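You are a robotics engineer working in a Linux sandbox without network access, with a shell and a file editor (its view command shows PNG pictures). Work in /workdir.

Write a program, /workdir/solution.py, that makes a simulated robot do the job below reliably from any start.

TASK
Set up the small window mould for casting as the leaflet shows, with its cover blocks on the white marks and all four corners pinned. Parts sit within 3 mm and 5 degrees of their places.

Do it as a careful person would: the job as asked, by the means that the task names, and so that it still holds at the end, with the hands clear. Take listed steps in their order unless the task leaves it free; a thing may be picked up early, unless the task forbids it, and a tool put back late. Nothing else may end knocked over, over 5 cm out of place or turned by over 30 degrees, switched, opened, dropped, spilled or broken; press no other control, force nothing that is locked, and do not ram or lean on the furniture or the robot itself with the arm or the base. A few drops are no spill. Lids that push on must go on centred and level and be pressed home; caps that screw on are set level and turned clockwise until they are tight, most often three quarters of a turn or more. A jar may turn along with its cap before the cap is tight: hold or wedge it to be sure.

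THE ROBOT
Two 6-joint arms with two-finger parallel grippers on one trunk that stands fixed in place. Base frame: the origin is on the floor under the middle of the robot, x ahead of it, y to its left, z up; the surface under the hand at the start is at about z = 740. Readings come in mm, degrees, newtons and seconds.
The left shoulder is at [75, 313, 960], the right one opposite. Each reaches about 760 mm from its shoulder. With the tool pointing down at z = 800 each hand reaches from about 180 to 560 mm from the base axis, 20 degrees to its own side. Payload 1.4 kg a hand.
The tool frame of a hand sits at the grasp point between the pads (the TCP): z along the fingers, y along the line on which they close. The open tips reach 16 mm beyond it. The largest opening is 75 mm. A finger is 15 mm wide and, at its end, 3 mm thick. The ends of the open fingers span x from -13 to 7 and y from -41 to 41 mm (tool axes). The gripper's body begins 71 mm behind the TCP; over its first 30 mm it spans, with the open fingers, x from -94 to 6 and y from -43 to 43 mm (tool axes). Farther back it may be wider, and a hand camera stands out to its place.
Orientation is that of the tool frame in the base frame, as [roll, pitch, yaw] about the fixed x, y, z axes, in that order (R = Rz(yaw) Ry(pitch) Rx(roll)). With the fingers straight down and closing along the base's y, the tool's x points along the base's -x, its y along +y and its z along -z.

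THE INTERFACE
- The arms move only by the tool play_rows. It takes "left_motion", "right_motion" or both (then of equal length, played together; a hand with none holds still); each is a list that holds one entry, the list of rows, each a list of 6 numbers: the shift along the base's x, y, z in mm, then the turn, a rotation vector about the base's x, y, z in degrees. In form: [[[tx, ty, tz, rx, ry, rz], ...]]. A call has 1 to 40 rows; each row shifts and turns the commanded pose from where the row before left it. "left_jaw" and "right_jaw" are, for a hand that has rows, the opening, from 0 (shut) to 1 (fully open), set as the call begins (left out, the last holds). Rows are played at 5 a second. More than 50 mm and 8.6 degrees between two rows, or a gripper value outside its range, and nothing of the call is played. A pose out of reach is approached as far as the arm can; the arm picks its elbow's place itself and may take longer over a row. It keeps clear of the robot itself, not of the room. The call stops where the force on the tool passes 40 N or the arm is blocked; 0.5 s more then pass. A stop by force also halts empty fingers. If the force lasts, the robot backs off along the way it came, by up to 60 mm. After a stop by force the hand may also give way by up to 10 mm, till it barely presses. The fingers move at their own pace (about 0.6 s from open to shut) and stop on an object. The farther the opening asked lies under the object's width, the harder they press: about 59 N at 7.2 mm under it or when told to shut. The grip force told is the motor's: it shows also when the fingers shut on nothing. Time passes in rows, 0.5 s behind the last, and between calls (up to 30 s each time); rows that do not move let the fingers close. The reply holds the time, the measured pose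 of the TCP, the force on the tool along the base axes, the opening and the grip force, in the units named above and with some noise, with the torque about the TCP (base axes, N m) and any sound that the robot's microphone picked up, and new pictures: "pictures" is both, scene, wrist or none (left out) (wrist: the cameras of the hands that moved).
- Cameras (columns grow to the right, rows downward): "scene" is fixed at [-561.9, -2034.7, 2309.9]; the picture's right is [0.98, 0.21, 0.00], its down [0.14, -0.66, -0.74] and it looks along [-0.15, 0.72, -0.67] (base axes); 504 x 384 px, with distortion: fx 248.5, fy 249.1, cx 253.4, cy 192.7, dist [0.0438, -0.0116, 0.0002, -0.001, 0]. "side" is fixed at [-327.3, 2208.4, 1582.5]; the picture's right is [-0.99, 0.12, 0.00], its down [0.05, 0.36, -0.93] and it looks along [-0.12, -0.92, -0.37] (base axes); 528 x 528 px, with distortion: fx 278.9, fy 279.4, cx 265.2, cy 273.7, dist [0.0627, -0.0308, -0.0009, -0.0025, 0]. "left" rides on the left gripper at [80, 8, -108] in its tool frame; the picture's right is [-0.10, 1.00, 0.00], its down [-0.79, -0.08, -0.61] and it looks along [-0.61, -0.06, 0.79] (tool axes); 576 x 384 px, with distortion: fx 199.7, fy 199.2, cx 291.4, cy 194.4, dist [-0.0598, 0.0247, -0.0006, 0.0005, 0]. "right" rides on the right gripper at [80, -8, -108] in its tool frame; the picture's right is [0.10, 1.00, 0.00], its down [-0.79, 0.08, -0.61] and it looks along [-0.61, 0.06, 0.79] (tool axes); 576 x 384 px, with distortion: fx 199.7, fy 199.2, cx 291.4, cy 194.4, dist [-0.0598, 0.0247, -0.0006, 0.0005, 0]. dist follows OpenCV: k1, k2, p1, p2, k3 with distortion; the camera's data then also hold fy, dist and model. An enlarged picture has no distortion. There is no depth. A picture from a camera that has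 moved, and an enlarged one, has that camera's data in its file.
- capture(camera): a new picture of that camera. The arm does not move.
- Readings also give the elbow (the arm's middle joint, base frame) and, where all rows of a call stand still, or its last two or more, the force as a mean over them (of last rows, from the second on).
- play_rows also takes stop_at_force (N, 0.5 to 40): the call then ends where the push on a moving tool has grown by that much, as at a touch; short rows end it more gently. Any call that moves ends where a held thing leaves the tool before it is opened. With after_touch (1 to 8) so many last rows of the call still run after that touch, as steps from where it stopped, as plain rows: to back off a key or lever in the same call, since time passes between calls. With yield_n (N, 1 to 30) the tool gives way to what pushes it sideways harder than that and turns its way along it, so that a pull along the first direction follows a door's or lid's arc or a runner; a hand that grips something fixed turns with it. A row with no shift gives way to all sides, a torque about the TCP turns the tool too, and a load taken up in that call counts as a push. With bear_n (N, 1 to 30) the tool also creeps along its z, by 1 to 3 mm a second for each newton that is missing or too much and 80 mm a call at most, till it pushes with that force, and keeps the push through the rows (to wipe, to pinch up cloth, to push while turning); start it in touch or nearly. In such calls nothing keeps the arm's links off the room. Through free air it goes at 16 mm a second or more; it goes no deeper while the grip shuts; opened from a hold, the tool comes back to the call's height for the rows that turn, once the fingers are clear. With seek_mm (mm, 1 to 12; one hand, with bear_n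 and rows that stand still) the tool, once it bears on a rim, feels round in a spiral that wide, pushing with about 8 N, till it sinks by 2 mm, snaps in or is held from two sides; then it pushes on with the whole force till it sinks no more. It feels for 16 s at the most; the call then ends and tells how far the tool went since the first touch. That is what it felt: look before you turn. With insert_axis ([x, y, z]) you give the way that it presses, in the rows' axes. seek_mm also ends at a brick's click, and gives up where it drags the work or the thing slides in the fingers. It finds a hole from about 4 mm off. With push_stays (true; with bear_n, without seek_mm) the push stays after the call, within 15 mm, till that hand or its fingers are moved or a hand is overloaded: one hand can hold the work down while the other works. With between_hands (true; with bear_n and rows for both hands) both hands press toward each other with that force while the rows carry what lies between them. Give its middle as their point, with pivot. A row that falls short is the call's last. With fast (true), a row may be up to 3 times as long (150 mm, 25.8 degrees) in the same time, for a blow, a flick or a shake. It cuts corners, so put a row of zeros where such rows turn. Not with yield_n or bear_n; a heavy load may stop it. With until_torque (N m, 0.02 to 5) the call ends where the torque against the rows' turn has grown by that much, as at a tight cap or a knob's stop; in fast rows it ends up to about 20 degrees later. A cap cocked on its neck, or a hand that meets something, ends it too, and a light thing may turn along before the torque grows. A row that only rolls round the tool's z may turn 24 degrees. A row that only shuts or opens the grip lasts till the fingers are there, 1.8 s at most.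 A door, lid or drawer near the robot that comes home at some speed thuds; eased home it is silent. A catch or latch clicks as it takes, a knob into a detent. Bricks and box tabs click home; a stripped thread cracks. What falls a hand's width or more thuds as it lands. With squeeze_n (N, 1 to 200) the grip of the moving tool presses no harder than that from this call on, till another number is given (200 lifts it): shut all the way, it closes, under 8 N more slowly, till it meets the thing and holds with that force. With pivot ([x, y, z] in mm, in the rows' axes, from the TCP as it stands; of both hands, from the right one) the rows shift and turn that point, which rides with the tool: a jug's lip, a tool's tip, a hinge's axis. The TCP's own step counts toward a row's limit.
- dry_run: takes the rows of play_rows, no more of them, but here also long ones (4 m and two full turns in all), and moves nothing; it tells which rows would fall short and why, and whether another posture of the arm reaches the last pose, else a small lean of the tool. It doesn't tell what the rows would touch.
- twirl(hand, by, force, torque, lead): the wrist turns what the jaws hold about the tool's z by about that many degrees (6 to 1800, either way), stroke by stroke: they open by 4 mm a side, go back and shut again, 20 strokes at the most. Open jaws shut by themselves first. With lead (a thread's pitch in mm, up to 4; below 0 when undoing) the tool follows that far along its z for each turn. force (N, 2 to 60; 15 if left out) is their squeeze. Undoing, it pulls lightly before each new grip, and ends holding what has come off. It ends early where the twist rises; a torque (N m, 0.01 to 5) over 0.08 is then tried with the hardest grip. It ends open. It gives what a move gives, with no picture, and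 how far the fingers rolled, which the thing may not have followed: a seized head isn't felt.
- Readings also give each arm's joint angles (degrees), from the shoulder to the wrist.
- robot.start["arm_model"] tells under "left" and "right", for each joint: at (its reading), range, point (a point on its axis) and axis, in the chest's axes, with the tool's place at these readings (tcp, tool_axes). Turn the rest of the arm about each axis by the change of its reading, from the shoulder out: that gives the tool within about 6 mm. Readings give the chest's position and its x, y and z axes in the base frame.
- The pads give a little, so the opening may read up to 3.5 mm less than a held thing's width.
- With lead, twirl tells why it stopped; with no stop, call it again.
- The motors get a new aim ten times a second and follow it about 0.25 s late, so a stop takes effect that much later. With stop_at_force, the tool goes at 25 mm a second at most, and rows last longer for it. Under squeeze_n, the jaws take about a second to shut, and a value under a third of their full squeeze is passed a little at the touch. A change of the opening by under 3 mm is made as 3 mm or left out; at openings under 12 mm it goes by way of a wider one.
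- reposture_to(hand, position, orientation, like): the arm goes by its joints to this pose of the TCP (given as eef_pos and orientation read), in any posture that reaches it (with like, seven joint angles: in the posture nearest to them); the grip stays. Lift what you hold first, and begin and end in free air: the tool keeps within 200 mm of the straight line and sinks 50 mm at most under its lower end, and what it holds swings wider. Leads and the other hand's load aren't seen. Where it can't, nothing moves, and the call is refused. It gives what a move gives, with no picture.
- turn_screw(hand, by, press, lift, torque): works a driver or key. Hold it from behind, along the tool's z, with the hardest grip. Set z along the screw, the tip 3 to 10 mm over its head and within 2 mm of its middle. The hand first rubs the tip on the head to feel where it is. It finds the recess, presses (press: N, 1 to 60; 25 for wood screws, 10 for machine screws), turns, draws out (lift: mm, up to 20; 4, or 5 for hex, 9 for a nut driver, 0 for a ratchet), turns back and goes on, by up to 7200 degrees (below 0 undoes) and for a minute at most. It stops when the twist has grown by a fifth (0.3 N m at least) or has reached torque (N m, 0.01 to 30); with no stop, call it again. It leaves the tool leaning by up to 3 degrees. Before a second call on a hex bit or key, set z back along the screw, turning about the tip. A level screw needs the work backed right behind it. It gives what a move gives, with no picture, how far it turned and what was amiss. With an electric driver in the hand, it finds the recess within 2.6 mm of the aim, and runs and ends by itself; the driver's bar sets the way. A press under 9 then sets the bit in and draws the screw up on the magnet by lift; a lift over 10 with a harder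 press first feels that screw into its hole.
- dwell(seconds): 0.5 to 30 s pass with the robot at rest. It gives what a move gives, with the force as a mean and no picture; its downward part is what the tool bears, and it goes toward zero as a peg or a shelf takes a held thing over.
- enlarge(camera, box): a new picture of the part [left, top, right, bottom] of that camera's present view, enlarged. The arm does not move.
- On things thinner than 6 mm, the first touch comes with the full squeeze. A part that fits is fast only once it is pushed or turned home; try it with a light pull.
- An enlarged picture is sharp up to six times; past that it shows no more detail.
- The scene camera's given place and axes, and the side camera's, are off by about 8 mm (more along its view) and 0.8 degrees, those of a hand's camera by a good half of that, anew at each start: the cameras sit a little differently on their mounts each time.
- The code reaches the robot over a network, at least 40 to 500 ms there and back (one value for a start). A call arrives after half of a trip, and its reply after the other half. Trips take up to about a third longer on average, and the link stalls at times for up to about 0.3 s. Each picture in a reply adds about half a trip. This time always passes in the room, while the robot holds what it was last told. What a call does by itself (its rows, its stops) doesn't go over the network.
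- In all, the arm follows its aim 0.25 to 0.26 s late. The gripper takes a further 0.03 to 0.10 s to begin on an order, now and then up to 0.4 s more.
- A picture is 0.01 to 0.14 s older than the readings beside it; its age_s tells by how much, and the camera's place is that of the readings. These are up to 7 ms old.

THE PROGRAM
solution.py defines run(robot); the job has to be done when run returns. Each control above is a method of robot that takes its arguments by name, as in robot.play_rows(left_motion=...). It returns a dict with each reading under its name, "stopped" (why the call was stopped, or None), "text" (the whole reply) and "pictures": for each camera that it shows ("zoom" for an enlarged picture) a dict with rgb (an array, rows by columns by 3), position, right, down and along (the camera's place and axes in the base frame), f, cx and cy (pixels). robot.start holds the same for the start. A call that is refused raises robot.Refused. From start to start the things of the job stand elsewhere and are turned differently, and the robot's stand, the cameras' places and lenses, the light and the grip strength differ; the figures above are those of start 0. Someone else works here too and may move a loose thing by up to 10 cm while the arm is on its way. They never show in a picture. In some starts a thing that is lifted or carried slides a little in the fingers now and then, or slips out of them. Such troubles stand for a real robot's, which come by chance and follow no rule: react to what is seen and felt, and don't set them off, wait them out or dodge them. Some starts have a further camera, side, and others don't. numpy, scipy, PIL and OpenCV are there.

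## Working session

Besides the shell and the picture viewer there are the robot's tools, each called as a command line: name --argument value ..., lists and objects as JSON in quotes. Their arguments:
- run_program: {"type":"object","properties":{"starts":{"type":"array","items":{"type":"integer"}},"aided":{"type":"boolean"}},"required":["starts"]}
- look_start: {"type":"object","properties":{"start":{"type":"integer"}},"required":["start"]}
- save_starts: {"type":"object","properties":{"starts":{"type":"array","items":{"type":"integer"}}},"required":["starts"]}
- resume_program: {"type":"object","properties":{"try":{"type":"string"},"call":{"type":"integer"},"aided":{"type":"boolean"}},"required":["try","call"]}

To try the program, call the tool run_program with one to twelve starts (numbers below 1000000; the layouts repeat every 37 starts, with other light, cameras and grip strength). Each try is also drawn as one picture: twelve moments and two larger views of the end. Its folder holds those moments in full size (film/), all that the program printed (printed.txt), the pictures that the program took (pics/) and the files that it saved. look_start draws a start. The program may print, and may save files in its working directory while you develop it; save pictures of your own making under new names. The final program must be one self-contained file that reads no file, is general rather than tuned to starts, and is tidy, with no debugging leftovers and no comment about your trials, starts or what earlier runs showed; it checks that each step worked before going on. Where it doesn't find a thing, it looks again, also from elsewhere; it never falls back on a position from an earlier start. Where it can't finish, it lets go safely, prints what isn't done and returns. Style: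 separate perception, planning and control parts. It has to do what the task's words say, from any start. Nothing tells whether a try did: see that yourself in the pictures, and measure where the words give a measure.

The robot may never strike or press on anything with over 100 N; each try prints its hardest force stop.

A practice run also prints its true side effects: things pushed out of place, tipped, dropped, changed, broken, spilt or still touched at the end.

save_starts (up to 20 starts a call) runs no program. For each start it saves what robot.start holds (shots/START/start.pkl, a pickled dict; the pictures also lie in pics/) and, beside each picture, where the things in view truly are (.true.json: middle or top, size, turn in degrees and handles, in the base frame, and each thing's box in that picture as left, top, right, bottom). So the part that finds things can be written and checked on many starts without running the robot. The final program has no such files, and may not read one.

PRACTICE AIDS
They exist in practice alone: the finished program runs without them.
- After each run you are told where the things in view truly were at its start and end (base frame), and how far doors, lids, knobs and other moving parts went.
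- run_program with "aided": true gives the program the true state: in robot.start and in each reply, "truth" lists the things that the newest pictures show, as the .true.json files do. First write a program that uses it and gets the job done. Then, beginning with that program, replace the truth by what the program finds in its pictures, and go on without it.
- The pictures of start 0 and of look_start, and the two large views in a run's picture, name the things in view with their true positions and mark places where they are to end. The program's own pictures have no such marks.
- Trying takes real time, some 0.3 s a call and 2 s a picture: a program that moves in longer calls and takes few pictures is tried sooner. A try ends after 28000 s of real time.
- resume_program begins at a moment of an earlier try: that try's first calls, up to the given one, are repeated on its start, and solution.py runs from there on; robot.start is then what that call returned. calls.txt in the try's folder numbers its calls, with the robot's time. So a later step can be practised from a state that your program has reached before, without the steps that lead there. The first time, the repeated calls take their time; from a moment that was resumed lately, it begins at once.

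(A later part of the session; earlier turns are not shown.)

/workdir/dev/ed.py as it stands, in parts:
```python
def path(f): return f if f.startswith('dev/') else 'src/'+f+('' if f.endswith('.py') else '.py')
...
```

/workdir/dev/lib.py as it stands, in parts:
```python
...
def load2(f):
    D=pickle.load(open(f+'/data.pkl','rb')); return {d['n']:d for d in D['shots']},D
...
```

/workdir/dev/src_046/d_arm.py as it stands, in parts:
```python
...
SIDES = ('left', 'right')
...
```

```bash
cd /workdir && export OMP_NUM_THREADS=1 && cat dev/lib.py && sed -n 1,115p src/f_shots.py
```

```text
import glob,os,pickle,json,time,sys
_root=os.path.dirname(os.path.dirname(os.path.abspath(__file__)))
for _f in sorted(glob.glob(_root+'/src/*.py')): exec(compile(open(_f).read(),_f,'exec'))
np.set_printoptions(precision=2,suppress=True,linewidth=170)
def loadpic(f):
    d=json.load(open(f.replace('.png','.json')))
    for k in ('position','right','down','along'): d[k]=np.array(d[k])
    d['rgb']=cv2.imread(f)[:,:,::-1].copy()
    return d
def given(p):
    U,_,V=np.linalg.svd(np.c_[p['right'],p['down'],p['along']]); return frame(U@V,p['position'])
def save(f,rgb): cv2.imwrite(f,np.ascontiguousarray(rgb[:,:,::-1]))
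def overlay(view,sights,x,k=1,w=None):
    im=cv2.resize(view.rgb,None,fx=k,fy=k,interpolation=cv2.INTER_CUBIC); n=0
    for s in sights:
        if s.view is not view: continue
        if not s.choose(x): continue
        s.slopes(x,np.eye(7))
        st,ex=s.scan(4); good=(st*np.exp(-.5*(ex/.7)**2)).max(1)>.3
        for u,g in zip(s.pixels,good):
            a,b=np.rint((u+.5)*k-.5).astype(int); im[b:b+(2 if k>1 else 1),a:a+(2 if k>1 else 1)]=(0,255,0) if g else (255,0,0)
    return im
def grid(ims,cols,f='pics/mont.png'):
    ims=list(ims)
    while len(ims)%cols: ims.append(ims[0]*0)
    save(f,np.vstack([np.hstack(ims[i:i+cols]) for i in range(0,len(ims),cols)]))
def fit_geometry(builder,P,fixed,obs,widths=(2.5,2,1.5,1,1,.8),prior=1.5,blockers=lambda o:[],verbose=True):
    """obs: list of dict(views=[View], rel=pose in camera)."""
    P=dict(P); names=[k for k in P if k not in fixed]
    for width in widths:
        B=Shape(*builder(P)); V0=B.corners; dV=[]
        for k in names:
            Q=dict(P);Q[k]+=.01; dV.append((corners_of(*builder(Q))-V0)/.01)
        dV=np.array(dV); dP=dV[:,B.ends[:,0]]*(1-B.fraction)[None,:,None]+dV[:,B.ends[:,1]]*B.fraction[None,:,None]
        H=np.eye(len(names))/prior**2; g=np.zeros(len(names)); keep=[]; sup=[]; rs=[]
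        for o in obs:
            Js=[];Ks=[];ws=[];ms=[]
            for v in o['views']:
                s=Sight(v,B,lambda x:o['rel']@twist(x),blockers(o))
                if not s.choose(np.zeros(6)): continue
                J=np.stack([s.offsets(.001*c)/.001 for c in np.eye(6)],1)
                K=np.stack([((v.project(carry(o['rel'],B.points[s.index]+.01*d[s.index]))-s.pixels)*s.normal).sum(1)/.01 for d in dP],1)
                st,ex=s.scan(int(3*width)+2); w=st*np.exp(-.5*(ex/width)**2); k=w.argmax(1); r=np.arange(len(k))
                Js.append(J);Ks.append(K);ws.append(w[r,k]);ms.append(np.clip(ex[r,k],-20,20))
            if not Js: continue
            J,K,w,m=np.vstack(Js),np.vstack(Ks),np.hstack(ws),np.hstack(ms)
            A=inv(J.T@(J*w[:,None])+np.eye(6)*.1); Bm=J.T@(K*w[:,None]); b=J.T@(w*m)
            H+=K.T@(K*w[:,None])-Bm.T@A@Bm; g+=K.T@(w*m)-Bm.T@A@b; keep.append((o,A,Bm,b)); sup.append(np.mean(w>.3)); rs.append(np.sqrt((w*m*m).sum()/w.sum()))
        d=np.linalg.solve(H,g)*1.3
        for k,x in zip(names,d): P[k]+=x
        for o,A,Bm,b in keep: o['rel']=o['rel']@twist(A@(b*1.3-Bm@d))
        if verbose: print('w',width,'sup',np.mean(sup).round(3),'rms',np.mean(rs).round(3),'maxstep',np.abs(d).max().round(2))
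    sg=np.sqrt(np.diag(inv(H)))
    print(', '.join(f'{k}={P[k]:.2f}'+(f'(±{s:.2f})' if s>.1 else '') for k,s in zip(names,sg)))
    return P
def survey(s):
    D=pickle.load(open(f'runs/010_start{s}/data.pkl','rb'))
    for d in D:
        for p in d['pics']: p['rgb']=cv2.imdecode(p['rgb'],1)
    return D
SURVEYED=[0,1,3,5,8,10,12,15,16,20,30,34]
def loadrun(f):
    D=pickle.load(open(f,'rb'))
    for d in D:
        for p in d['pics']: p['rgb']=cv2.imdecode(p['rgb'],1)
    return D

def corners_of(S,O=(),bores=()): return np.vstack(list(S)+list(O)+[ring(x,y,z,r) for _,x,y,*e,r in bores for z in e])
def loaddata(f):
    D=pickle.load(open(f+'/data.pkl','rb'))
    for d in D['shots']:
        for p in d['pics']: p['rgb']=cv2.imdecode(p['rgb'],1)
    return D
def reshot(d,camera=None):
    return Shot(d['pics'],d.get('camera',d['camera0']) if camera is None else camera,d.get('cov',d['cov0']),d['seat'],d['opening'])
def triangulate(rays):
    A=sum(np.eye(3)-np.outer(d,d) for o,d in rays); b=sum((np.eye(3)-np.outer(d,d))@o for o,d in rays); return np.linalg.solve(A,b)
def truth_of(D):
    out={}
    for d in D['shots']:
        for t in d['truth'] or []: out[t['name'],tuple(np.round(t['centre'][:2]))]=t
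    return list(out.values())
NAMES={'cover block':BLOCK,'ribbed rod':ROD,'short grille bar':BAR,'core frame':FRAME,'long mould wall':LONG_WALL,'short mould wall':SHORT_WALL,'corner pin':PIN,'bar rest':RACK,'pin block':PIN_BLOCK}
def models_of(D):
    out={}
    for h,m in D['models'].items(): out[h]=ArmModel(h,np.eye(4)); out[h].__dict__.update(m); 'offset' in m or [out[h].refit() for _ in range(3)]
    return out
def true_things(D):
    T=truth_of(D); b=[t for t in T if t['name']=='mould pallet']; out=[]
    if b: W=inv(flat(*b[0]['centre'][:2],745,b[0]['yaw']+90))
    else:
        p=np.mean([inv(m.stand)[:2,3] for m in models_of(D).values()],0); W=inv(flat(*(np.round((p-(20,0))/50)*50+(30,0)),745))
    for t in T:
        k=NAMES.get(t['name'])
        if k is None: continue
        x,y,z=t['centre']; a=t['yaw']
        if k is PIN: P=flat(x,y,z,a+270)@frame(rot('y',90))@shift(0,0,-23) if t['tilt']>45 else flat(x,y,z-23,a)
        elif k in(ROD,BAR): P=flat(x,y,z,a)
        elif k is RACK: P=flat(x,y,740,a+90)
        else: P=flat(x,y,740,a)@shift(0,{LONG_WALL:-13.5,SHORT_WALL:-13}.get(k,0),0)
        out.append(Thing(k,W@P))
    return W,out
RUNS={0:'runs/022_start0',**{s:f'runs/023_start{s}' for s in range(2,13)}}
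def shots_of(D):
    Ms=models_of(D); out=[]
    for d in D['shots']:
        sh=reshot(d,d['camera'] if d.get('fixed') else Ms[d['side']].camera(d['q'])); sh.n=d['n']; sh.side=d['side']
        if not d.get('fixed'): sh.cov=Ms[d['side']].camera_spread(d['q'])
        out.append(sh)
    return out

KINDS={k.name:k for k in STEPS+(RACK,PIN_BLOCK,MOULD,TRUNK,BENCH_BACK)}
def load2(f):
    D=pickle.load(open(f+'/data.pkl','rb')); return {d['n']:d for d in D['shots']},D
def shot2(d):
    pics=[dict(p,rgb=cv2.imdecode(p['rgb'],1)[:,:,::-1]) for p in d['pics']]
    sh=Shot(pics,d.get('camera',d['camera0']),d.get('cov',d['cov0']),d['seat'],d['opening']); sh.n=d['n']
    if 'hands' in d: sh.hands=[(s,p,m) for s,(p,m) in zip([PALM,FINGERS[1],FINGERS[-1]]*2,d['hands'])]
    things=[Thing(KINDS[n],P) for n,P,g in d['things']]
    for t,(n,P,g) in zip(things,d['things']): t.goal=P if g else None
    return sh,things
def show_measure(d,k=-1,which='after'):
    sh,things=shot2(d); ims=[]
    if not d['measures']: return [v.rgb for v in sh.views]
    m=d['measures'][k]; t=things[m['index']]; t.pose=m[which]; sh.camera=m['camera2' if which=='after' else 'camera']
    S=sh.sights(t.kind.shape,lambda x:inv(sh.camera)@t.pose,sh.blockers(things,t),gap=3)
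    for v in sh.views:
        im=overlay(v,S,np.zeros(7)).copy(); im=cv2.resize(im,(576,384)); cv2.putText(im,str(d['n']),(5,20),0,.7,(255,255,0),2); ims.append(im)
    return ims
def show_all(d,k=0,scale=1):
    sh,things=shot2(d); v=sh.views[k]
    S=[s for t in things if t.kind not in(TRUNK,BENCH_BACK) for s in sh.sights(t.kind.shape,lambda x,t=t:inv(sh.camera)@t.pose,sh.blockers(things,t),gap=3)]
    return overlay(v,S,np.zeros(7),scale).copy()
def load_state(run,n):
    src=open(_root+'/dev/hooks.py').read(); env=dict(globals(),JOB=[None],WORLD=[None])
    exec(src[src.index('def thaw'):src.index("@hook(Job,'review')")],env)
    return env['thaw'](pickle.load(open(f'{_root}/runs/{run}/'+(f'state{n:04d}.pkl' if n else 'last.pkl'),'rb')),None)

# ============================================================================ perception: the mould and single things

def finger_shape(sign):
    inner = [(7, 0, 16), (-8, 0, 16), (-89, 0, -46), (-89, 0, -60), (7, 0, -60)]
    outer = [(7, 3, 16), (-8, 3, 16), (7, 24, -46), (7, 24, -60), (-89, 24, -46), (-89, 24, -60)]
    return Shape([np.array(inner + outer, float) * (1, sign, 1)], spacing=50)


FINGERS = {sign: finger_shape(sign) for sign in (1, -1)}
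PALM = Shape([box(-150, 8, -80, 80, -170, -52)], spacing=200)


def adjoint(T):
    """Carries a small twist from the frame T into the frame that T is given in."""
    R = T[:3, :3]
    return np.block([[R, np.radians(np.cross(T[:3, 3], R.T).T)], [np.zeros((3, 3)), R]])


class Shot:
    """The pictures that a hand's camera took from one place, and that place (camera) with its covariance."""

    def __init__(self, pictures, camera, cov, seat, opening):
        self.views, self.camera, self.cov = [View(picture) for picture in pictures], camera, cov
        self.fixed, self.wood, self.hands, self.tints = False, None, [], {}
        self.add_hand(inv(seat), opening)

    def add_hand(self, tool, opening):
        """Takes note of a hand in the picture; tool is its pose in the camera's frame."""
        self.hands += [(PALM, tool, 0)] + [(FINGERS[s], tool @ shift(y=s * opening / 2), 1.2) for s in (1, -1)]

    def blockers(self, things, skip=None):
        """(shape, pose in the camera's frame, margin) of the hands and the things."""
        back = inv(self.camera)
        return self.hands + [(t.kind.shape, back @ t.pose, {MOULD: 0, TRUNK: 5}.get(t.kind, 0.7)) for t in things if t is not skip]

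    def sights(self, shape, pose, blockers, **options):
        """One Sight of the shape for each picture; pose(x) is in the camera's frame."""
        found = []
        for view in self.views:
            turn = inv(view.stated) @ self.views[0].stated
            found.append(Sight(view, shape, lambda x, turn=turn: turn @ pose(x),
                               [(other, turn @ place, margin) for other, place, margin in blockers], **options))
        return found

    def shows(self, points, things=(), skip=None):
        """Which of the world's points are in the picture and not hidden."""
        local = carry(inv(self.camera), points)
        seen = self.views[0].shows(local)
        for shape, place, margin in self.blockers(things, skip):
            back = inv(place)
            seen[seen] = ~shape.hides(back[:3, 3], carry(back, local[seen]), margin)
        return seen

    def tones(self):
        """For each pixel the logarithms of red over green, of blue over green and of green."""
        red, green, blue = np.log(cv2.GaussianBlur(self.views[0].image, (0, 0), 0.7) + 4).transpose(2, 0, 1)
        return np.dstack([red - green, blue - green, green])

    def unmasked(self):
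        """1 where a pixel is clear of the hand."""
        view = self.views[0]
        pixels = np.mgrid[4:view.height:8, 4:view.width:8][::-1].reshape(2, -1).T
        far, clear = 1000 * view.rays(pixels), np.ones(len(pixels), bool)
        for shape, place, margin in self.blockers(()):
            clear &= ~shape.hides(inv(place)[:3, 3], carry(inv(place), far), margin + 2)
        return cv2.resize(clear.reshape(view.height // 8, -1).astype(np.float32), (view.width, view.height)) ** 4

    def tint(self, colour):
        """How much each pixel has a kind's colour, 0 to 1; without a colour, how much it is like bare wood.

        Grey parts share their hue with the mould's plate, so off the wood they also have to be brighter than what is around.
        """
        if colour not in self.tints:
            self.tints = {colour: self._tint(colour)}
        return self.tints[colour]

    def _tint(self, colour):
        red, blue, light = (self.tones - self.wood).astype(np.float32).transpose(2, 0, 1)
        saturation = np.hypot(red, blue)
        if colour is None:
            return np.clip(2.5 - saturation / 0.035, 0, 1) * np.clip(4 + light / 0.2, 0, 1)
        hue, width, least, most = colour
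        tint = np.clip(2 - np.abs(wrap(np.degrees(np.arctan2(blue, red)) - hue)) / width, 0, 1)
        tint *= np.clip(1.3 * (saturation / least - 1), 0, 1) * np.clip(6 - 5 * saturation / most, 0, 1)
        if least >= 0.06:
            return tint
        around = cv2.medianBlur(np.uint8(np.clip(128 + 100 * np.dstack([red, blue, light]), 0, 255)), 31) / 100 - 1.28
        darkest = np.where(np.hypot(around[..., 0], around[..., 1]) > 0.05, np.maximum(around[..., 2] + 0.05, -0.75), -0.75)
        return (tint * np.clip((light - darkest) / 0.25, 0, 1)).astype(np.float32)

    def on_level(self, pixels, z):
        rays = self.views[0].rays(pixels) @ self.camera[:3, :3].T
        return self.camera[:3, 3] + rays * ((z - self.camera[2, 3]) / np.minimum(rays[:, 2:], -1e-3))


def white_marks(shot, level):
    """Places on the level of small white patches on a dark ground, the likeliest first."""
    white = cv2.GaussianBlur(shot.views[0].image.min(2), (0, 0), 0.8)
    ground = cv2.medianBlur(white.astype(np.uint8), 41).astype(np.float32)
    count, labels, stats, centres = cv2.connectedComponentsWithStats(((white > 1.45 * ground + 10) & (white > 110)).astype(np.uint8))
    found = []
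    for i in (i for i in range(1, count) if stats[i, 4] >= 12):
        p = shot.on_level(centres[i] + np.array([(0, 0), (1, 0), (0, 1)]), level)
        area = stats[i, 4] * norm(np.cross(p[1] - p[0], p[2] - p[0]))
        patch = (labels == i).astype(np.uint8)
        rim = cv2.dilate(patch, np.ones((13, 13))) > cv2.dilate(patch, np.ones((5, 5)))
        dark = np.percentile(white[rim], 80) / np.percentile(white[patch > 0], 70)
        if 150 < area < 1500 and dark < 0.68 and norm(p[0, :2] - shot.camera[:2, 3]) < 700:
            found.append((min(area, 700) * (1 - dark), p[0, :2]))
    return [place for _, place in sorted(found, key=lambda mark: -mark[0])]
```

```bash
cd /workdir && export OMP_NUM_THREADS=1 && python - <<'E'
import cv2,glob,numpy as np
fs=sorted(glob.glob('runs/046_start25/pics/0*_left.png'))[1:7]
ims=[cv2.resize(cv2.imread(f),(432,288),interpolation=cv2.INTER_AREA) for f in fs]
cv2.imwrite('pics/mont.png',np.vstack([np.hstack(ims[:3]),np.hstack(ims[3:6])]))
E
```

```text
(no output)
```

View /workdir/pics/mont.png

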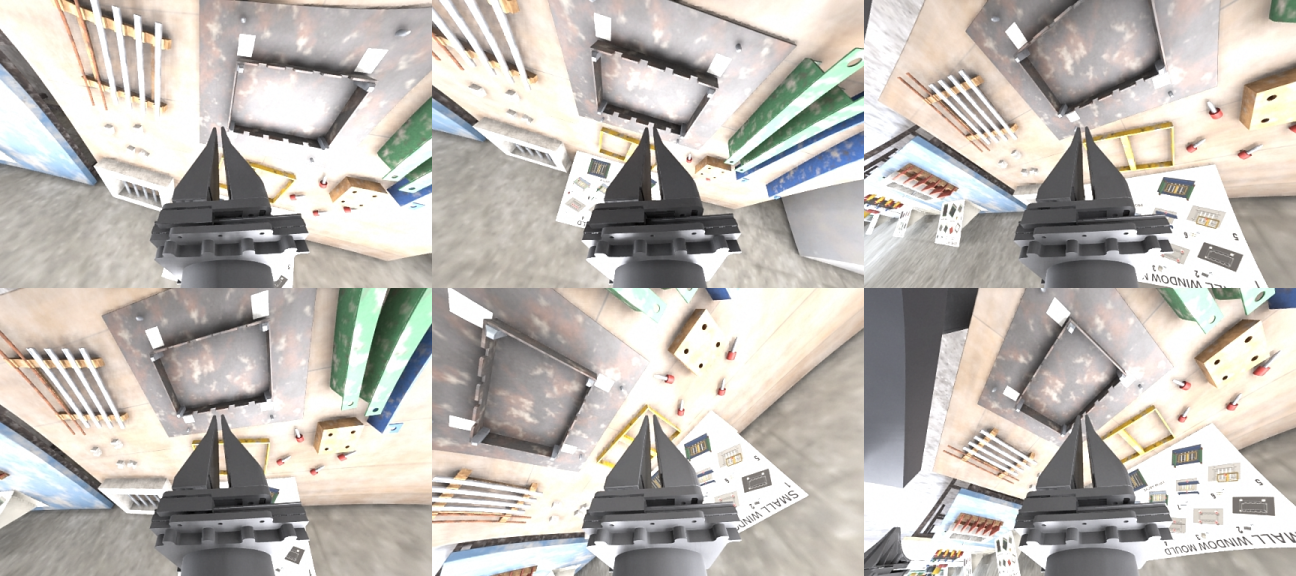

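save_starts --starts '[500,501,502,503,504,505,506,507,508,509,510,511,512,513,514,515,516,517,518,519]'

```text
shots/500: start.pkl, pics/000_scene.true.json, pics/000_right.true.json, pics/000_left.true.json, pics/000_side.true.json
shots/501: start.pkl, pics/000_scene.true.json, pics/000_right.true.json, pics/000_left.true.json, pics/000_side.true.json
shots/502: start.pkl, pics/000_scene.true.json, pics/000_right.true.json, pics/000_left.true.json, pics/000_side.true.json
shots/503: start.pkl, pics/000_scene.true.json, pics/000_right.true.json, pics/000_left.true.json, pics/000_side.true.json
shots/504: start.pkl, pics/000_scene.true.json, pics/000_right.true.json, pics/000_left.true.json, pics/000_side.true.json
shots/505: start.pkl, pics/000_scene.true.json, pics/000_right.true.json, pics/000_left.true.json, pics/000_side.true.json
shots/506: start.pkl, pics/000_scene.true.json, pics/000_right.true.json, pics/000_left.true.json, pics/000_side.true.json
shots/507: start.pkl, pics/000_scene.true.json, pics/000_right.true.json, pics/000_left.true.json, pics/000_side.true.json
shots/508: start.pkl, pics/000_scene.true.json, pics/000_right.true.json, pics/000_left.true.json, pics/000_side.true.json
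shots/509: start.pkl, pics/000_scene.true.json, pics/000_right.true.json, pics/000_left.true.json, pics/000_side.true.json
shots/510: start.pkl, pics/000_scene.true.json, pics/000_right.true.json, pics/000_left.true.json, pics/000_side.true.json
shots/511: start.pkl, pics/000_scene.true.json, pics/000_right.true.json, pics/000_left.true.json, pics/000_side.true.json
shots/512: start.pkl, pics/000_scene.true.json, pics/000_right.true.json, pics/000_left.true.json, pics/000_side.true.json
shots/513: start.pkl, pics/000_scene.true.json, pics/000_right.true.json, pics/000_left.true.json, pics/000_side.true.json
shots/514: start.pkl, pics/000_scene.true.json, pics/000_right.true.json, pics/000_left.true.json, pics/000_side.true.json
shots/515: start.pkl, pics/000_scene.true.json, pics/000_right.true.json, pics/000_left.true.json, pics/000_side.true.json
shots/516: start.pkl, pics/000_scene.true.json, pics/000_right.true.json, pics/000_left.true.json, pics/000_side.true.json
shots/517: start.pkl, pics/000_scene.true.json, pics/000_right.true.json, pics/000_left.true.json, pics/000_side.true.json
shots/518: start.pkl, pics/000_scene.true.json, pics/000_right.true.json, pics/000_left.true.json, pics/000_side.true.json
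shots/519: start.pkl, pics/000_scene.true.json, pics/000_right.true.json, pics/000_left.true.json, pics/000_side.true.json
```

```bash
cd /workdir && cat src/g_chart.py
```

```text
# ============================================================================ perception: finding things on the bench

BENCH = np.array([(x, y, TABLE) for x in range(-200, 401, 30) for y in range(-630, 631, 30)], float)
OFF_MOULD = (np.abs(BENCH[:, 0]) > 160) | (np.abs(BENCH[:, 1]) > 195)
MOULD_FEATURES = np.array([(x, y, 0.0) for x in (-110, 0, 110) for y in (-130, 0, 130)])


def view_worth(cameras, points, screens):
    """How well each camera shows each point: 1 if near, from above and clear of the hand.

    screens are (shape, pose, margin) of what else may be in the way.
    """
    rays = points - cameras[:, None, :3, 3]
    local, distance = rays @ cameras[:, :3, :3], norm(rays, axis=2)
    x, y = np.moveaxis(local[..., :2] / np.maximum(local[..., 2:], 1), 2, 0)
    shown = (np.abs(x) < 1.35) & (y > -0.92) & (y < np.minimum(-0.18 + 1.1 * np.abs(x), 0.33))
    for shape, pose, margin in screens:
        local = carry(inv(pose), points)
        for row, eye in zip(shown, carry(inv(pose), cameras[:, :3, 3])):
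            row[row] = ~shape.hides(eye, local[row], margin)
    return shown * np.clip((560 - distance) / 200, 0, 1) * np.clip((-rays[..., 2] / distance - 0.45) / 0.3, 0, 1)


def wood_tones(shot, things):
    """The tones of the bench's top in this shot, or None if it shows little of it."""
    cells = BENCH[OFF_MOULD][shot.shows(BENCH[OFF_MOULD], things)]
    if len(cells) < 60:
        return None
    u, v = shot.views[0].project(carry(inv(shot.camera), cells)).round().astype(int).T
    return np.median(shot.tones[v, u], axis=0)


def look_up(grid, low, cell, places):
    cells = np.clip((places - low) / cell, 0, np.array(grid.shape) - 1).astype(int)
    return grid[cells[..., 0], cells[..., 1]]


class Chart:
    """Part of the bench from above, as several shots show it. Rows run along x, columns along y."""

    CELL, COARSE = 2.5, 8

    def __init__(self, shots, things, low=(-240, -660), high=(440, 660)):
        self.shots, self.things, self.trunk, self.low, self.layers = shots, list(things), things[0], np.array(low, float), {}
        self.size = np.ceil((np.array(high) - low) / self.CELL / self.COARSE).astype(int)

    def bareness(self):
        """A function that tells which (x, y) places show the bench's bare wood."""
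        return functools.partial(look_up, self.layer(None, TABLE) > 0.3, self.low, self.CELL)

    def unobscured(self, eye, colour, z):
        """1 at the cells of this height that no known thing hides from the eye, nor backs with its own colour."""
        clear = np.ones(self.size * self.COARSE, np.float32)
        for thing in (thing for thing in self.things if thing.kind.colour):
            for solid in (carry(thing.pose, solid) for solid in thing.kind.painted.solids):
                if thing.kind.colour is not colour:
                    solid = np.c_[solid[:, :2], np.maximum(solid[:, 2], z)] if solid[:, 2].max() > z + 4 else solid[:0]
                if len(solid) and solid[:, 2].max() < eye[2] - 40:
                    shadow = eye[:2] + (solid - eye)[:, :2] * (z - eye[2]) / (solid - eye)[:, 2:]
                    cv2.fillConvexPoly(clear, cv2.convexHull(((shadow - self.low) / self.CELL)[:, ::-1].astype(np.int32)), 0)
        return clear

    def layer(self, colour, z):
        """At each cell of this height, the share of the views in which it has the colour."""
        if (colour, z) not in self.layers:
            grid = self.low + (np.indices(self.size).reshape(2, -1).T + 0.5) * self.CELL * self.COARSE
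            points, size = np.c_[grid, np.full(len(grid), z)], tuple(self.size[::-1] * self.COARSE)
            total, weights = 0.0, 0.002
            for shot in self.shots:
                rays, view = points - shot.camera[:3, 3], shot.views[0]
                local, distance = rays @ shot.camera[:3, :3], norm(rays, axis=1)
                weight = np.clip((650 - distance) / 300, 0, 1) ** 2 * np.clip(-3 * rays[:, 2] / distance - 1, 0, 1)
                weight *= local[:, 2] > 0.42 * distance
                back = inv(self.trunk.pose)
                weight *= ~self.trunk.kind.shape.hides(carry(back, shot.camera[:3, 3]), carry(back, points), 12)
                if weight.any():
                    pixels = cv2.resize(view.project(local).reshape(*self.size, 2).astype(np.float32), size)
                    seen = cv2.remap(np.dstack([shot.tint(colour), shot.unmasked]), pixels, None, cv2.INTER_LINEAR)
                    weight = cv2.resize(weight.reshape(self.size).astype(np.float32), size) * seen[..., 1] ** 2
                    weight *= self.unobscured(shot.camera[:3, 3], colour, z)
                    total, weights = total + weight * seen[..., 0], weights + weight
            self.layers[colour, z] = (total / weights + np.zeros(size[::-1])).astype(np.float32)
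        return self.layers[colour, z]

    def guesses(self, kind, rest, count):
        """The likeliest (score, pose) of a thing that rests so, from its colour inside its footprint and not around."""
        corners = carry(rest, kind.painted.corners)
        low, high = corners.min(0), corners.max(0)
        levels = [(low[2] + high[2]) / 2] if high[2] - low[2] < 21 else [low[2] + 1.5, high[2] - 1.5]
        pool = 1 if kind.small or len(levels) == 1 else 2
        middle, reach = (low + high) / 2 * (1, 1, 0), int((norm(high[:2] - low[:2]) / 2 + 15) / self.CELL / pool)
        flat_grid = (np.indices((2 * reach + 1,) * 2).reshape(2, -1).T - reach) * self.CELL * pool + middle[:2]
        stencils = []
        for z in levels:
            distance = kind.painted.distance(carry(inv(rest), np.c_[flat_grid, np.full(len(flat_grid), z)]))
            inside, around = distance < 1.2 * pool - 0.4, (distance > 4) & (distance < 10)
            stencil = (inside / inside.sum() - 0.7 * around / around.sum()).reshape(2 * reach + 1, -1)
            layer = cv2.resize(self.layer(kind.colour, round(z, 1)), None, fx=1 / pool, fy=1 / pool, interpolation=cv2.INTER_AREA)
            stencils.append((layer, stencil.astype(np.float32)))
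        period = 360 if len(kind.symmetries) == 1 else 180
        yaws = np.linspace(0, period, max(int(period * reach / 100), 1) if kind.painted is kind.shape else 1, endpoint=False)
        best, best_yaw = np.zeros_like(stencils[0][0]), np.zeros_like(stencils[0][0])
        for yaw in yaws:
            turn = cv2.getRotationMatrix2D((reach, reach), yaw, 1)
            score = np.mean([cv2.filter2D(layer, -1, cv2.warpAffine(stencil, turn, stencil.shape), borderType=cv2.BORDER_CONSTANT)
                             for layer, stencil in stencils], axis=0)
            best_yaw[score > best], best = yaw, np.maximum(best, score)
        labels, number = ndimage.label((best == ndimage.maximum_filter(best, 7)) & (best > 0.15), np.ones((3, 3)))
        peaks = np.rint(ndimage.center_of_mass(best, labels, np.arange(number) + 1)).astype(int)
        peaks = sorted(peaks, key=lambda cell: -best[tuple(cell)])[:count]
        return [(best[tuple(cell)], flat(*self.low + (cell + 0.5) * self.CELL * pool, 0, best_yaw[tuple(cell)]) @ shift(*-middle) @ rest)
                for cell in peaks]


def distances_between(thing, other):
    """How far the points along each thing's edges are from the other thing; negative if inside."""
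    if norm(thing.centre - other.centre) > thing.kind.radius + other.kind.radius + 30:
        return np.array([30.0])
    return np.concatenate([b.kind.shape.distance(carry(inv(b.pose) @ a.pose, a.kind.outline)) for a, b in ((thing, other), (other, thing))])


def is_possible(thing, things, strict=True):
    """Whether the thing can be where it seems to be, beside the things that are known."""
    x, y, _ = thing.centre
    if not (-215 < x < 430 and abs(y) < 655):
        return False
    if is_standing_pin(thing):
        holders = [(t.centre, 45) for t in things if t.kind is PIN_BLOCK] + [(goal[:3, 3], 7) for goal in PIN.goals]
        if not any(norm((place - thing.centre)[:2]) < reach for place, reach in holders):
            return False
        things = [other for other in things if other.kind is PIN]
    for other in (other for other in things if other.kind is not TRUNK):
        apart = distances_between(thing, other)
        if other.kind is thing.kind and (norm(other.centre - thing.centre) < 9 or np.mean(apart < 2) > 0.35):
            return False
        if apart.min() < (-1.2 if strict and other.kind in (LONG_WALL, SHORT_WALL, ROD) else -3.5):
            return False
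    return True


def ground_map(things):
    """A function that tells the height of the highest known surface at (x, y) places."""
    low, cell, heights = np.array([-260, -700]), 2.0, np.full((380, 700), TABLE, np.float32)
    solids = [carry(t.pose, solid) for t in things if t.kind not in (TRUNK, BENCH_BACK) for solid in t.kind.shape.solids]
    for solid in sorted(solids, key=lambda solid: solid[:, 2].max()):
        outline = cv2.convexHull(((solid[:, :2] - low) / cell)[:, ::-1].astype(np.int32))
        cv2.fillConvexPoly(heights, outline, float(solid[:, 2].max()))
    return functools.partial(look_up, heights, low, cell)


def come_to_rest(thing, ground, leeway, slopes=(0,)):
    """Lays the thing on what is under it, at one of the slopes. Tells whether that was within `leeway` of its height."""
    points, centre = carry(thing.pose, thing.kind.painted.points[::3]), thing.centre
    heights, arms = ground(points[:, :2]), (points - centre)[:, :2]
    near = heights < points[:, 2].min() + leeway + np.max(slopes) * norm(arms, axis=1)
    tilts = np.array(list(itertools.product(slopes, slopes)))
    rises = (np.where(near, heights, TABLE) - points[:, 2] - tilts @ arms.T).max(1)
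    best = np.argmin(rises + 10 * norm(tilts, axis=1))
    about_y, about_x = np.degrees(np.arctan(tilts[best])) * (-1, 1)
    thing.pose = nudged(thing.pose, centre, (0, 0, rises[best], about_x, about_y, 0))
    return abs(rises[best]) < leeway


def bed_down(thing, cov, ground):
    """Corrects the pose of a small thing, whose covariance is cov, if it seems to lie flat on what is under it."""
    kind, centre = thing.kind, thing.centre
    ups = (np.array(kind.lies)[:, None] @ kind.symmetries)[..., 2, :3].reshape(-1, 3) @ thing.pose[:3, :3].T
    tilt = np.degrees(np.cross(ups[np.argmax(ups[:, 2])], Z))
    level = Thing(kind, nudged(thing.pose, centre, np.r_[0, 0, 0, tilt]))
    if norm(tilt) < 13 and come_to_rest(level, ground, 7):
        thing.pose = shift(*cov[:2, 2] / cov[2, 2] * (level.centre - centre)[2]) @ level.pose


def best_shots(shots, thing, things, count=3):
    points = carry(thing.pose, thing.kind.outline[::3])
    worth = [shot.shows(points, things, thing).mean() / max(norm(thing.centre - shot.camera[:3, 3]), 200) ** 2
             if shot.shows(points).any() else 0 for shot in shots]
    return [shots[i] for i in np.argsort(worth)[::-1][:count] if worth[i] > 0.25 * max(worth)]


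def laid_out(chart, kind, things):
    """Guessed (score, thing) of a kind, lying tidily on the bench or in its holder."""
    ground, guesses = ground_map(things), []
    holder_known = any(t.kind is (PIN_BLOCK if kind is PIN else RACK) for t in things)
    for rest in kind.stored if kind.shape.endless else kind.rests[:1] + kind.stored:
        for score, pose in chart.guesses(kind, shift(z=TABLE) @ rest, 40):
            held_up = rest is kind.rests[0] or not holder_known or come_to_rest(Thing(kind, pose), ground, 6)
            if held_up and (np.abs(carry(pose, kind.centre)[:2]) > PLATE).any():
                guesses.append((score, Thing(kind, pose)))
    return guesses


def strewn(chart, kind, things):
    """Guessed (score, thing) of a kind, lying anyhow and on anything."""
    ground, guesses = ground_map(things), []
    slopes = (0,) if kind.small else np.linspace(-0.3, 0.3, 31)
    for rest in kind.lies[:1] if kind.small else kind.lies:
        alike = []
        for level in TABLE + np.arange(0, 61 if kind.small or kind.shape.endless else 41, 10):
            for score, pose in chart.guesses(kind, shift(z=level) @ rest, 12):
                thing = Thing(kind, pose)
                if come_to_rest(thing, ground, 8, slopes):
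                    alike.append((score, thing))
        for score, thing in sorted(alike, key=lambda guess: -guess[0]):
            if not any(np.less(thing.misfit(other.pose), (9, 180 if kind.small else 8)).all() for _, other in guesses):
                guesses.append((score, thing))
    return guesses


def loose_spread(thing):
    """The covariance of a pose that has been guessed for a thing lying anyhow."""
    return spread_of((2.5, 2.5, 2.5, 4, 4, 10) if thing.kind.small else (5, 5, 3, 6, 2, 1.5), rot('z', yaw_of(thing.pose)))


def find_things(chart, kind, things, count, fallen=False, phantoms=()):
    """Up to `count` further things of a kind: guessed from the chart, confirmed by their edges.

    Guesses count less near phantoms, things that turned out not to be there.
    """
    guesses = [(score - 0.3 * sum(t.kind is kind and norm(t.centre - thing.centre) < 0.15 * kind.radius + 10 for t in phantoms), thing)
               for score, thing in (strewn if fallen else laid_out)(chart, kind, things) if score > 0.25]
    fixtures, found, sure = [t for t in things if t.kind in (MOULD, BENCH_BACK, PIN_BLOCK, kind)], [], []
    least = (0.9 if kind.small else 0.7) - 0.1 * fallen
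    possible = ((score, thing) for score, thing in sorted(guesses, key=lambda guess: -guess[0])
                if any(is_possible(Thing(kind, pose), fixtures + sure, not fallen) for pose in rival_poses(thing)[::3]))
    for score, thing in itertools.islice(possible, count + 4 + 2 * fallen):
        shots = best_shots(chart.shots, thing, things)
        if shots and (not fallen or len(sure) < count - 2):
            cov = loose_spread(thing) if fallen else spread_of((2.5, 2.5, 0, 0, 0, 10) if kind.small else (5, 5, 0, 0, 0, 1))
            fit, _ = best_fit(shots, thing, things, cov, tumbled_poses(thing) if fallen else rival_poses(thing))
            if fit.count > 25 and fit.support > 0.35:
                found.append((fit.support + 0.5 * score, thing))
                sure += [thing] * int(found[-1][0] > least + 0.35 and fit.support > 0.75 * fallen)
                thing.dev = (fit.support, score)
    accepted = []
    for merit, thing in sorted(found, key=lambda entry: -entry[0]):
        if merit > least and is_possible(thing, things + accepted, not fallen):
            accepted.append(thing)
    return accepted[:count]
```

```bash
cd /workdir && export OMP_NUM_THREADS=1 && cat > dev/q2.py <<'E'
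import sys; sys.path.insert(0,'dev')
from lib import *
rows=[]
for f in sorted(glob.glob('shots/*/pics/000_left.png')+glob.glob('shots/*/pics/000_right.png')):
    im=cv2.imread(f)[:200]; g=im.reshape(-1,3)
    rows.append((np.mean(g.min(1)>=250),np.mean(g.max(1)>=253),np.percentile(g[:,1],70),f.split('/')[1],f[-9:-4]))
rows.sort(reverse=True); print(len(rows))
for r in rows[:14]+rows[-5:]: print(np.round(r[:3],2),r[3:])
print(np.percentile([r[2] for r in rows],[5,25,50,75,90,95]))
print('runs')
rows=[]
for d in sorted(glob.glob('runs/04[4-6]_start*')+glob.glob('runs/037_start*')):
    S,D=load2(d)
    for side in SIDES:
        L=[s for s in S.values() if s['side']==side][:8]
        if L:
            g=np.vstack([cv2.imdecode(s['pics'][0]['rgb'],1)[:200:4,::4].reshape(-1,3) for s in L])
            rows.append((np.mean(g.min(1)>=250),np.mean(g.max(1)>=253),np.percentile(g[:,1],70),d[5:],side))
rows.sort(reverse=True)
for r in rows[:8]+rows[-3:]: print(np.round(r[:3],2),r[3:])
E
python dev/q2.py
```

```text
114
[  0.22   0.37 253.  ] ('25', '_left')
[  0.02   0.02 167.  ] ('27', '_left')
[  0.02   0.02 167.  ] ('8', 'right')
[  0.02   0.02 195.  ] ('29', 'right')
[  0.02   0.02 185.  ] ('501', 'right')
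[  0.02   0.02 175.  ] ('11', 'right')
[  0.01   0.01 159.  ] ('1', 'right')
[  0.01   0.01 165.  ] ('27', 'right')
[  0.01   0.02 167.  ] ('26', 'right')
[  0.01   0.01 173.  ] ('3', 'right')
[  0.01   0.01 156.  ] ('514', 'right')
[  0.01   0.01 129.  ] ('508', '_left')
[  0.01   0.01 172.  ] ('22', 'right')
[  0.01   0.01 157.  ] ('505', '_left')
[  0.   0. 120.] ('516', 'right')
[  0.   0. 120.] ('515', '_left')
[  0.   0. 114.] ('512', 'right')
[  0.   0. 109.] ('16', 'right')
[  0.   0. 106.] ('4', 'right')
[121.65 138.25 147.5  160.   169.4  177.05]
runs
[  0.11   0.3  240.  ] ('046_start25', 'left')
[  0.01   0.02 166.  ] ('037_start10', 'right')
[  0.01   0.02 161.  ] ('046_start27', 'left')
[  0.01   0.03 168.  ] ('044_start11', 'right')
[  0.01   0.03 168.  ] ('037_start11', 'right')
[  0.01   0.04 169.  ] ('046_start20', 'right')
[  0.01   0.03 169.  ] ('044_start29', 'left')
[  0.01   0.02 167.  ] ('044_start29', 'right')
[  0.   0. 142.] ('046_start15', 'right')
[  0.   0. 142.] ('044_start15', 'right')
[  0.   0. 122.] ('037_start7', 'left')
```

```bash
cd /workdir && export OMP_NUM_THREADS=1 && python - <<'E'
import cv2,glob,numpy as np
fs=['runs/046_start25/pics/000_left.png','runs/046_start25/pics/000_right.png','shots/506/pics/000_left.png']
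ims=[cv2.resize(cv2.imread(f),(432,288),interpolation=cv2.INTER_AREA) for f in fs]
cv2.imwrite('pics/mont.png',np.hstack(ims[:3]))
E
cat src/e_edges.py
```

```text
# ============================================================================ perception: pictures and edges

def camera_pose(picture):
    U, _, V = np.linalg.svd(np.c_[picture['right'], picture['down'], picture['along']])
    return frame(U @ V, picture['position'])


class View:
    """One picture with its lens. Poses of things are given in the camera's frame."""

    def __init__(self, picture):
        self.stated = camera_pose(picture)
        self.rgb = np.ascontiguousarray(picture['rgb'])
        self.image = self.rgb.astype(np.float32)
        self.height, self.width = self.rgb.shape[:2]
        self.focal = np.array([picture['f'], picture.get('fy') or picture['f']], float)
        self.centre = np.array([picture['cx'], picture['cy']], float)
        dist = picture.get('dist')
        self.dist = np.zeros(5) if dist is None else np.asarray(dist, float)

    def project(self, points):
        z = np.maximum(points[..., 2], 1e-3)
        x, y = (np.minimum(np.maximum(points[..., k] / z, -3), 3) for k in (0, 1))
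        k1, k2, p1, p2, k3 = self.dist
        r2 = x * x + y * y
        s = 1 + r2 * (k1 + r2 * (k2 + r2 * k3))
        u = x * s + 2 * p1 * x * y + p2 * (r2 + 2 * x * x)
        v = y * s + p1 * (r2 + 2 * y * y) + 2 * p2 * x * y
        return np.stack([u, v], -1) * self.focal + self.centre

    def rays(self, pixels):
        raw = (np.asarray(pixels, float).reshape(-1, 1, 2) - self.centre) / self.focal
        xy = cv2.undistortPointsIter(raw, np.eye(3), self.dist, None, None, (3, 30, 1e-8))[:, 0]
        return unit(np.c_[xy, np.ones(len(xy))])

    def shows(self, points, border=3):
        u = self.project(points)
        return ((points[..., 2] > 15) & (u[..., 0] > border) & (u[..., 0] < self.width - 1 - border)
                & (u[..., 1] > border) & (u[..., 1] < self.height - 1 - border))

    def colours(self, pixels):
        pixels = np.asarray(pixels, np.float32)
        grid = pixels.reshape(-1, pixels.shape[-2], 2) if pixels.ndim > 2 else pixels[None]
        found = cv2.remap(self.image, grid[..., 0], grid[..., 1], cv2.INTER_LINEAR, borderMode=cv2.BORDER_REPLICATE)
        return found.reshape(pixels.shape[:-1] + (3,))


def may_hide(middle, radius, other_middle, other_radius):
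    """Whether one ball may hide part of another from the origin."""
    near, far = np.sqrt(middle @ middle), np.sqrt(other_middle @ other_middle)
    if near < radius or far < other_radius:
        return near - radius < far + other_radius
    apart = np.arccos(min(middle @ other_middle / near / far, 1))
    return near - radius < far + other_radius and apart < np.arcsin(radius / near) + np.arcsin(other_radius / far)


class Sight:
    """A shape as one view should show it.

    pose(x) is the shape's pose in the camera's frame for the unknowns x, the last of which is its swell;
    blockers are (shape, pose in the camera's frame, margin) of whatever may hide it.
    """

    def __init__(self, view, shape, pose, blockers=(), gap=3.0):
        self.view, self.shape, self.pose, self.gap = view, shape, pose, gap
        middle = carry(pose(np.zeros(7)), shape.middle)
        self.blockers = [(other, inv(place), margin) for other, place, margin in blockers
                         if may_hide(carry(place, other.middle), other.radius, middle, shape.radius + 25)]

    def choose(self, x):
        """Picks the edge points that are in sight, a few pixels apart."""
        shape, view, T = self.shape, self.view, self.pose(x)
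        eye = inv(T)[:3, 3]
        to_eye = eye - shape.points
        front1, front2 = (to_eye * shape.face1).sum(1) > 0, (to_eye * shape.face2).sum(1) > 0
        index = np.flatnonzero(shape.drawn | np.where(shape.smooth, front1 != front2, front1 | front2))
        points = carry(T, shape.points[index])
        along = view.project(points + 0.1 * shape.tangents[index] @ T[:3, :3].T) - view.project(points)
        keep = view.shows(points) & (shape.lot[index] < 10 * norm(along, axis=1) * shape.length[index] / self.gap)
        keep[keep] = ~shape.hides(eye, shape.points[index[keep]])
        for other, back, margin in self.blockers:
            if keep.any():
                keep[keep] = ~other.hides(back[:3, 3], carry(back, points[keep]), margin)
        self.index, self.along = index[keep], unit(along[keep])
        self.normal = self.along[:, ::-1] * (1, -1)
        return len(self.index)

    def slopes(self, x, steps):
        """Puts the chosen points where the unknowns x have them. Returns the pixels that each step moves them across their edges."""
        points, outward = self.shape.points[self.index], self.shape.outward[self.index]
        pixels = self.view.project(np.array([carry(self.pose(y), points + y[-1] * outward) for y in (x, *(x + 0.01 * steps))]))
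        self.pixels = pixels[0]
        return ((pixels[1:] - self.pixels) * self.normal).sum(2).T / 0.01

    def scan(self, reach):
        """Sharp edges within reach pixels to either side of each point: strength and exact offset."""
        s = np.arange(-reach - 3, reach + 4, dtype=float)
        line = self.pixels[:, None] + s[None, :, None] * self.normal[:, None]
        profile = sum(self.view.colours(line + k * self.along[:, None]) for k in (-2, -1, 0, 1, 2)) / 5
        slope = norm(profile[:, 2:] - profile[:, :-2], axis=2) / 2
        left, middle, right = slope[:, 1:-3], slope[:, 2:-2], slope[:, 3:-1]
        sharp = middle - 0.7 * np.minimum(slope[:, :-4], slope[:, 4:]) - 0.8
        inside = ((line[:, 3:-3] > 1) & (line[:, 3:-3] < (self.view.width - 2, self.view.height - 2))).all(2)
        peak = (middle > left) & (middle >= right) & (sharp > 0) & inside
        strength = np.where(peak, sharp ** 2 / (sharp ** 2 + 9), 0)
        exact = s[3:-3] + 0.5 * (left - right) / np.minimum(left - 2 * middle + right, -1e-6)
        return strength, np.where(peak, exact, 1e3)


class Fit:
    """The unknowns that lay the shapes' edges on the pictures' edges, under a Gaussian prior.

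    support is the share of the edge points that were found. score tells rival poses apart; in it
    the edges along a slender thing count little, since they fit wherever it lies along them.
    """

    EDGE_NOISE = 0.9
    INDEPENDENT_POINTS = 150

    def __init__(self, sights, cov, search=True):
        self.root = block_diag(np.linalg.cholesky(cov), 1.0)
        self.sights, self.count, self.support, self.score = sights, 0, 0.0, 0.0
        self.z, self.data = np.zeros(7), np.zeros((7, 7))
        if search and self._linearise():
            self._search()
        if self._linearise():
            self._refine(1.6)
            self._linearise(choose=False)
            self._refine(0.8)
        self.x = (self.root @ self.z)[:6]
        self.cov = (self.root @ inv(self.data + np.eye(7)) @ self.root.T)[:6, :6]
        self.information = inv(self.cov) - inv(cov)

    def _linearise(self, choose=True):
        x = self.root @ self.z
        if choose:
            self.seen = [sight for sight in self.sights if sight.choose(x)]
        if self.seen:
            self.jacobian = np.vstack([sight.slopes(x, self.root.T) for sight in self.seen])
        return bool(self.seen)

    def _scan(self, reach):
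        found = [sight.scan(reach) for sight in self.seen]
        return np.vstack([f[0] for f in found]), np.vstack([f[1] for f in found])

    def _search(self):
        """Annealed random search over the prior, on the edge profiles."""
        spread = np.percentile(norm(self.jacobian, axis=1), 85)
        reach = int(np.clip(3 * spread + 2, 4, 40))
        strength = self._scan(reach)[0]
        rng = np.random.default_rng(0)
        rows = rng.permutation(len(strength))[:300]
        strength, J = strength[rows], self.jacobian[rows].astype(np.float32)
        starts = np.arange(len(J), dtype=np.int32) * (2 * reach + 3)
        metric = J.T @ J / len(J)
        best, radius = np.zeros((1, 7)), 3 * spread + 1
        blur = max(spread / 3, 0.9)
        while True:
            taps = np.arange(-int(3 * blur), int(3 * blur) + 1)
            near = ndimage.grey_dilation(np.log(strength + 1e-3), structure=-0.5 * (taps[None] / blur) ** 2)
            table = np.pad(np.exp(near), ((0, 0), (1, 1))).astype(np.float32)
            scatter = np.linalg.cholesky(inv(np.eye(7) + metric / radius ** 2))
            trials = best[rng.integers(len(best), size=1500)] + rng.normal(size=(1500, 7)) @ scatter.T
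            trials = np.vstack([best, trials])
            column = np.clip(trials.astype(np.float32) @ J.T + (reach + 1.5), 0, 2 * reach + 2).astype(np.int32)
            score = table.take(column + starts).mean(1) - 0.002 * (trials ** 2).sum(1)
            best = trials[np.argsort(-score)[:40]]
            if radius < 0.5:
                break
            radius, blur = min(radius / 2, blur), max(blur / 1.7, 0.9)
        self.z = best[0]

    def _refine(self, width):
        strength, exact = self._scan(4)
        J, rows, moved = self.jacobian, np.arange(len(exact)), np.zeros(7)
        roughness = J[:, -1] ** 2
        for share in (1.5, 1.2, 1, 1, 1, 1):
            miss = exact - (J @ moved)[:, None]
            weight = strength * np.exp(-0.5 * miss ** 2 / ((share * width) ** 2 + roughness[:, None] / 2))
            pick = weight.argmax(1)
            weight, miss = weight[rows, pick], np.clip(miss[rows, pick], -9, 9)
            trust = weight / (self.EDGE_NOISE ** 2 + roughness) / max(weight.sum() / self.INDEPENDENT_POINTS, 1)
            self.data = J.T @ (J * trust[:, None])
            moved = moved + np.linalg.solve(self.data + np.eye(7), J.T @ (trust * miss) - self.z - moved)
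        self.z = self.z + moved
        lengthwise = np.concatenate([sight.shape.lengthwise[sight.index] for sight in self.seen])
        self.count, self.support = len(weight), np.mean(weight > 0.3)
        self.score = np.where(lengthwise, 0.1 * np.minimum(weight - 0.3, 0), np.minimum(weight, 0.7) - 0.25).sum()
```

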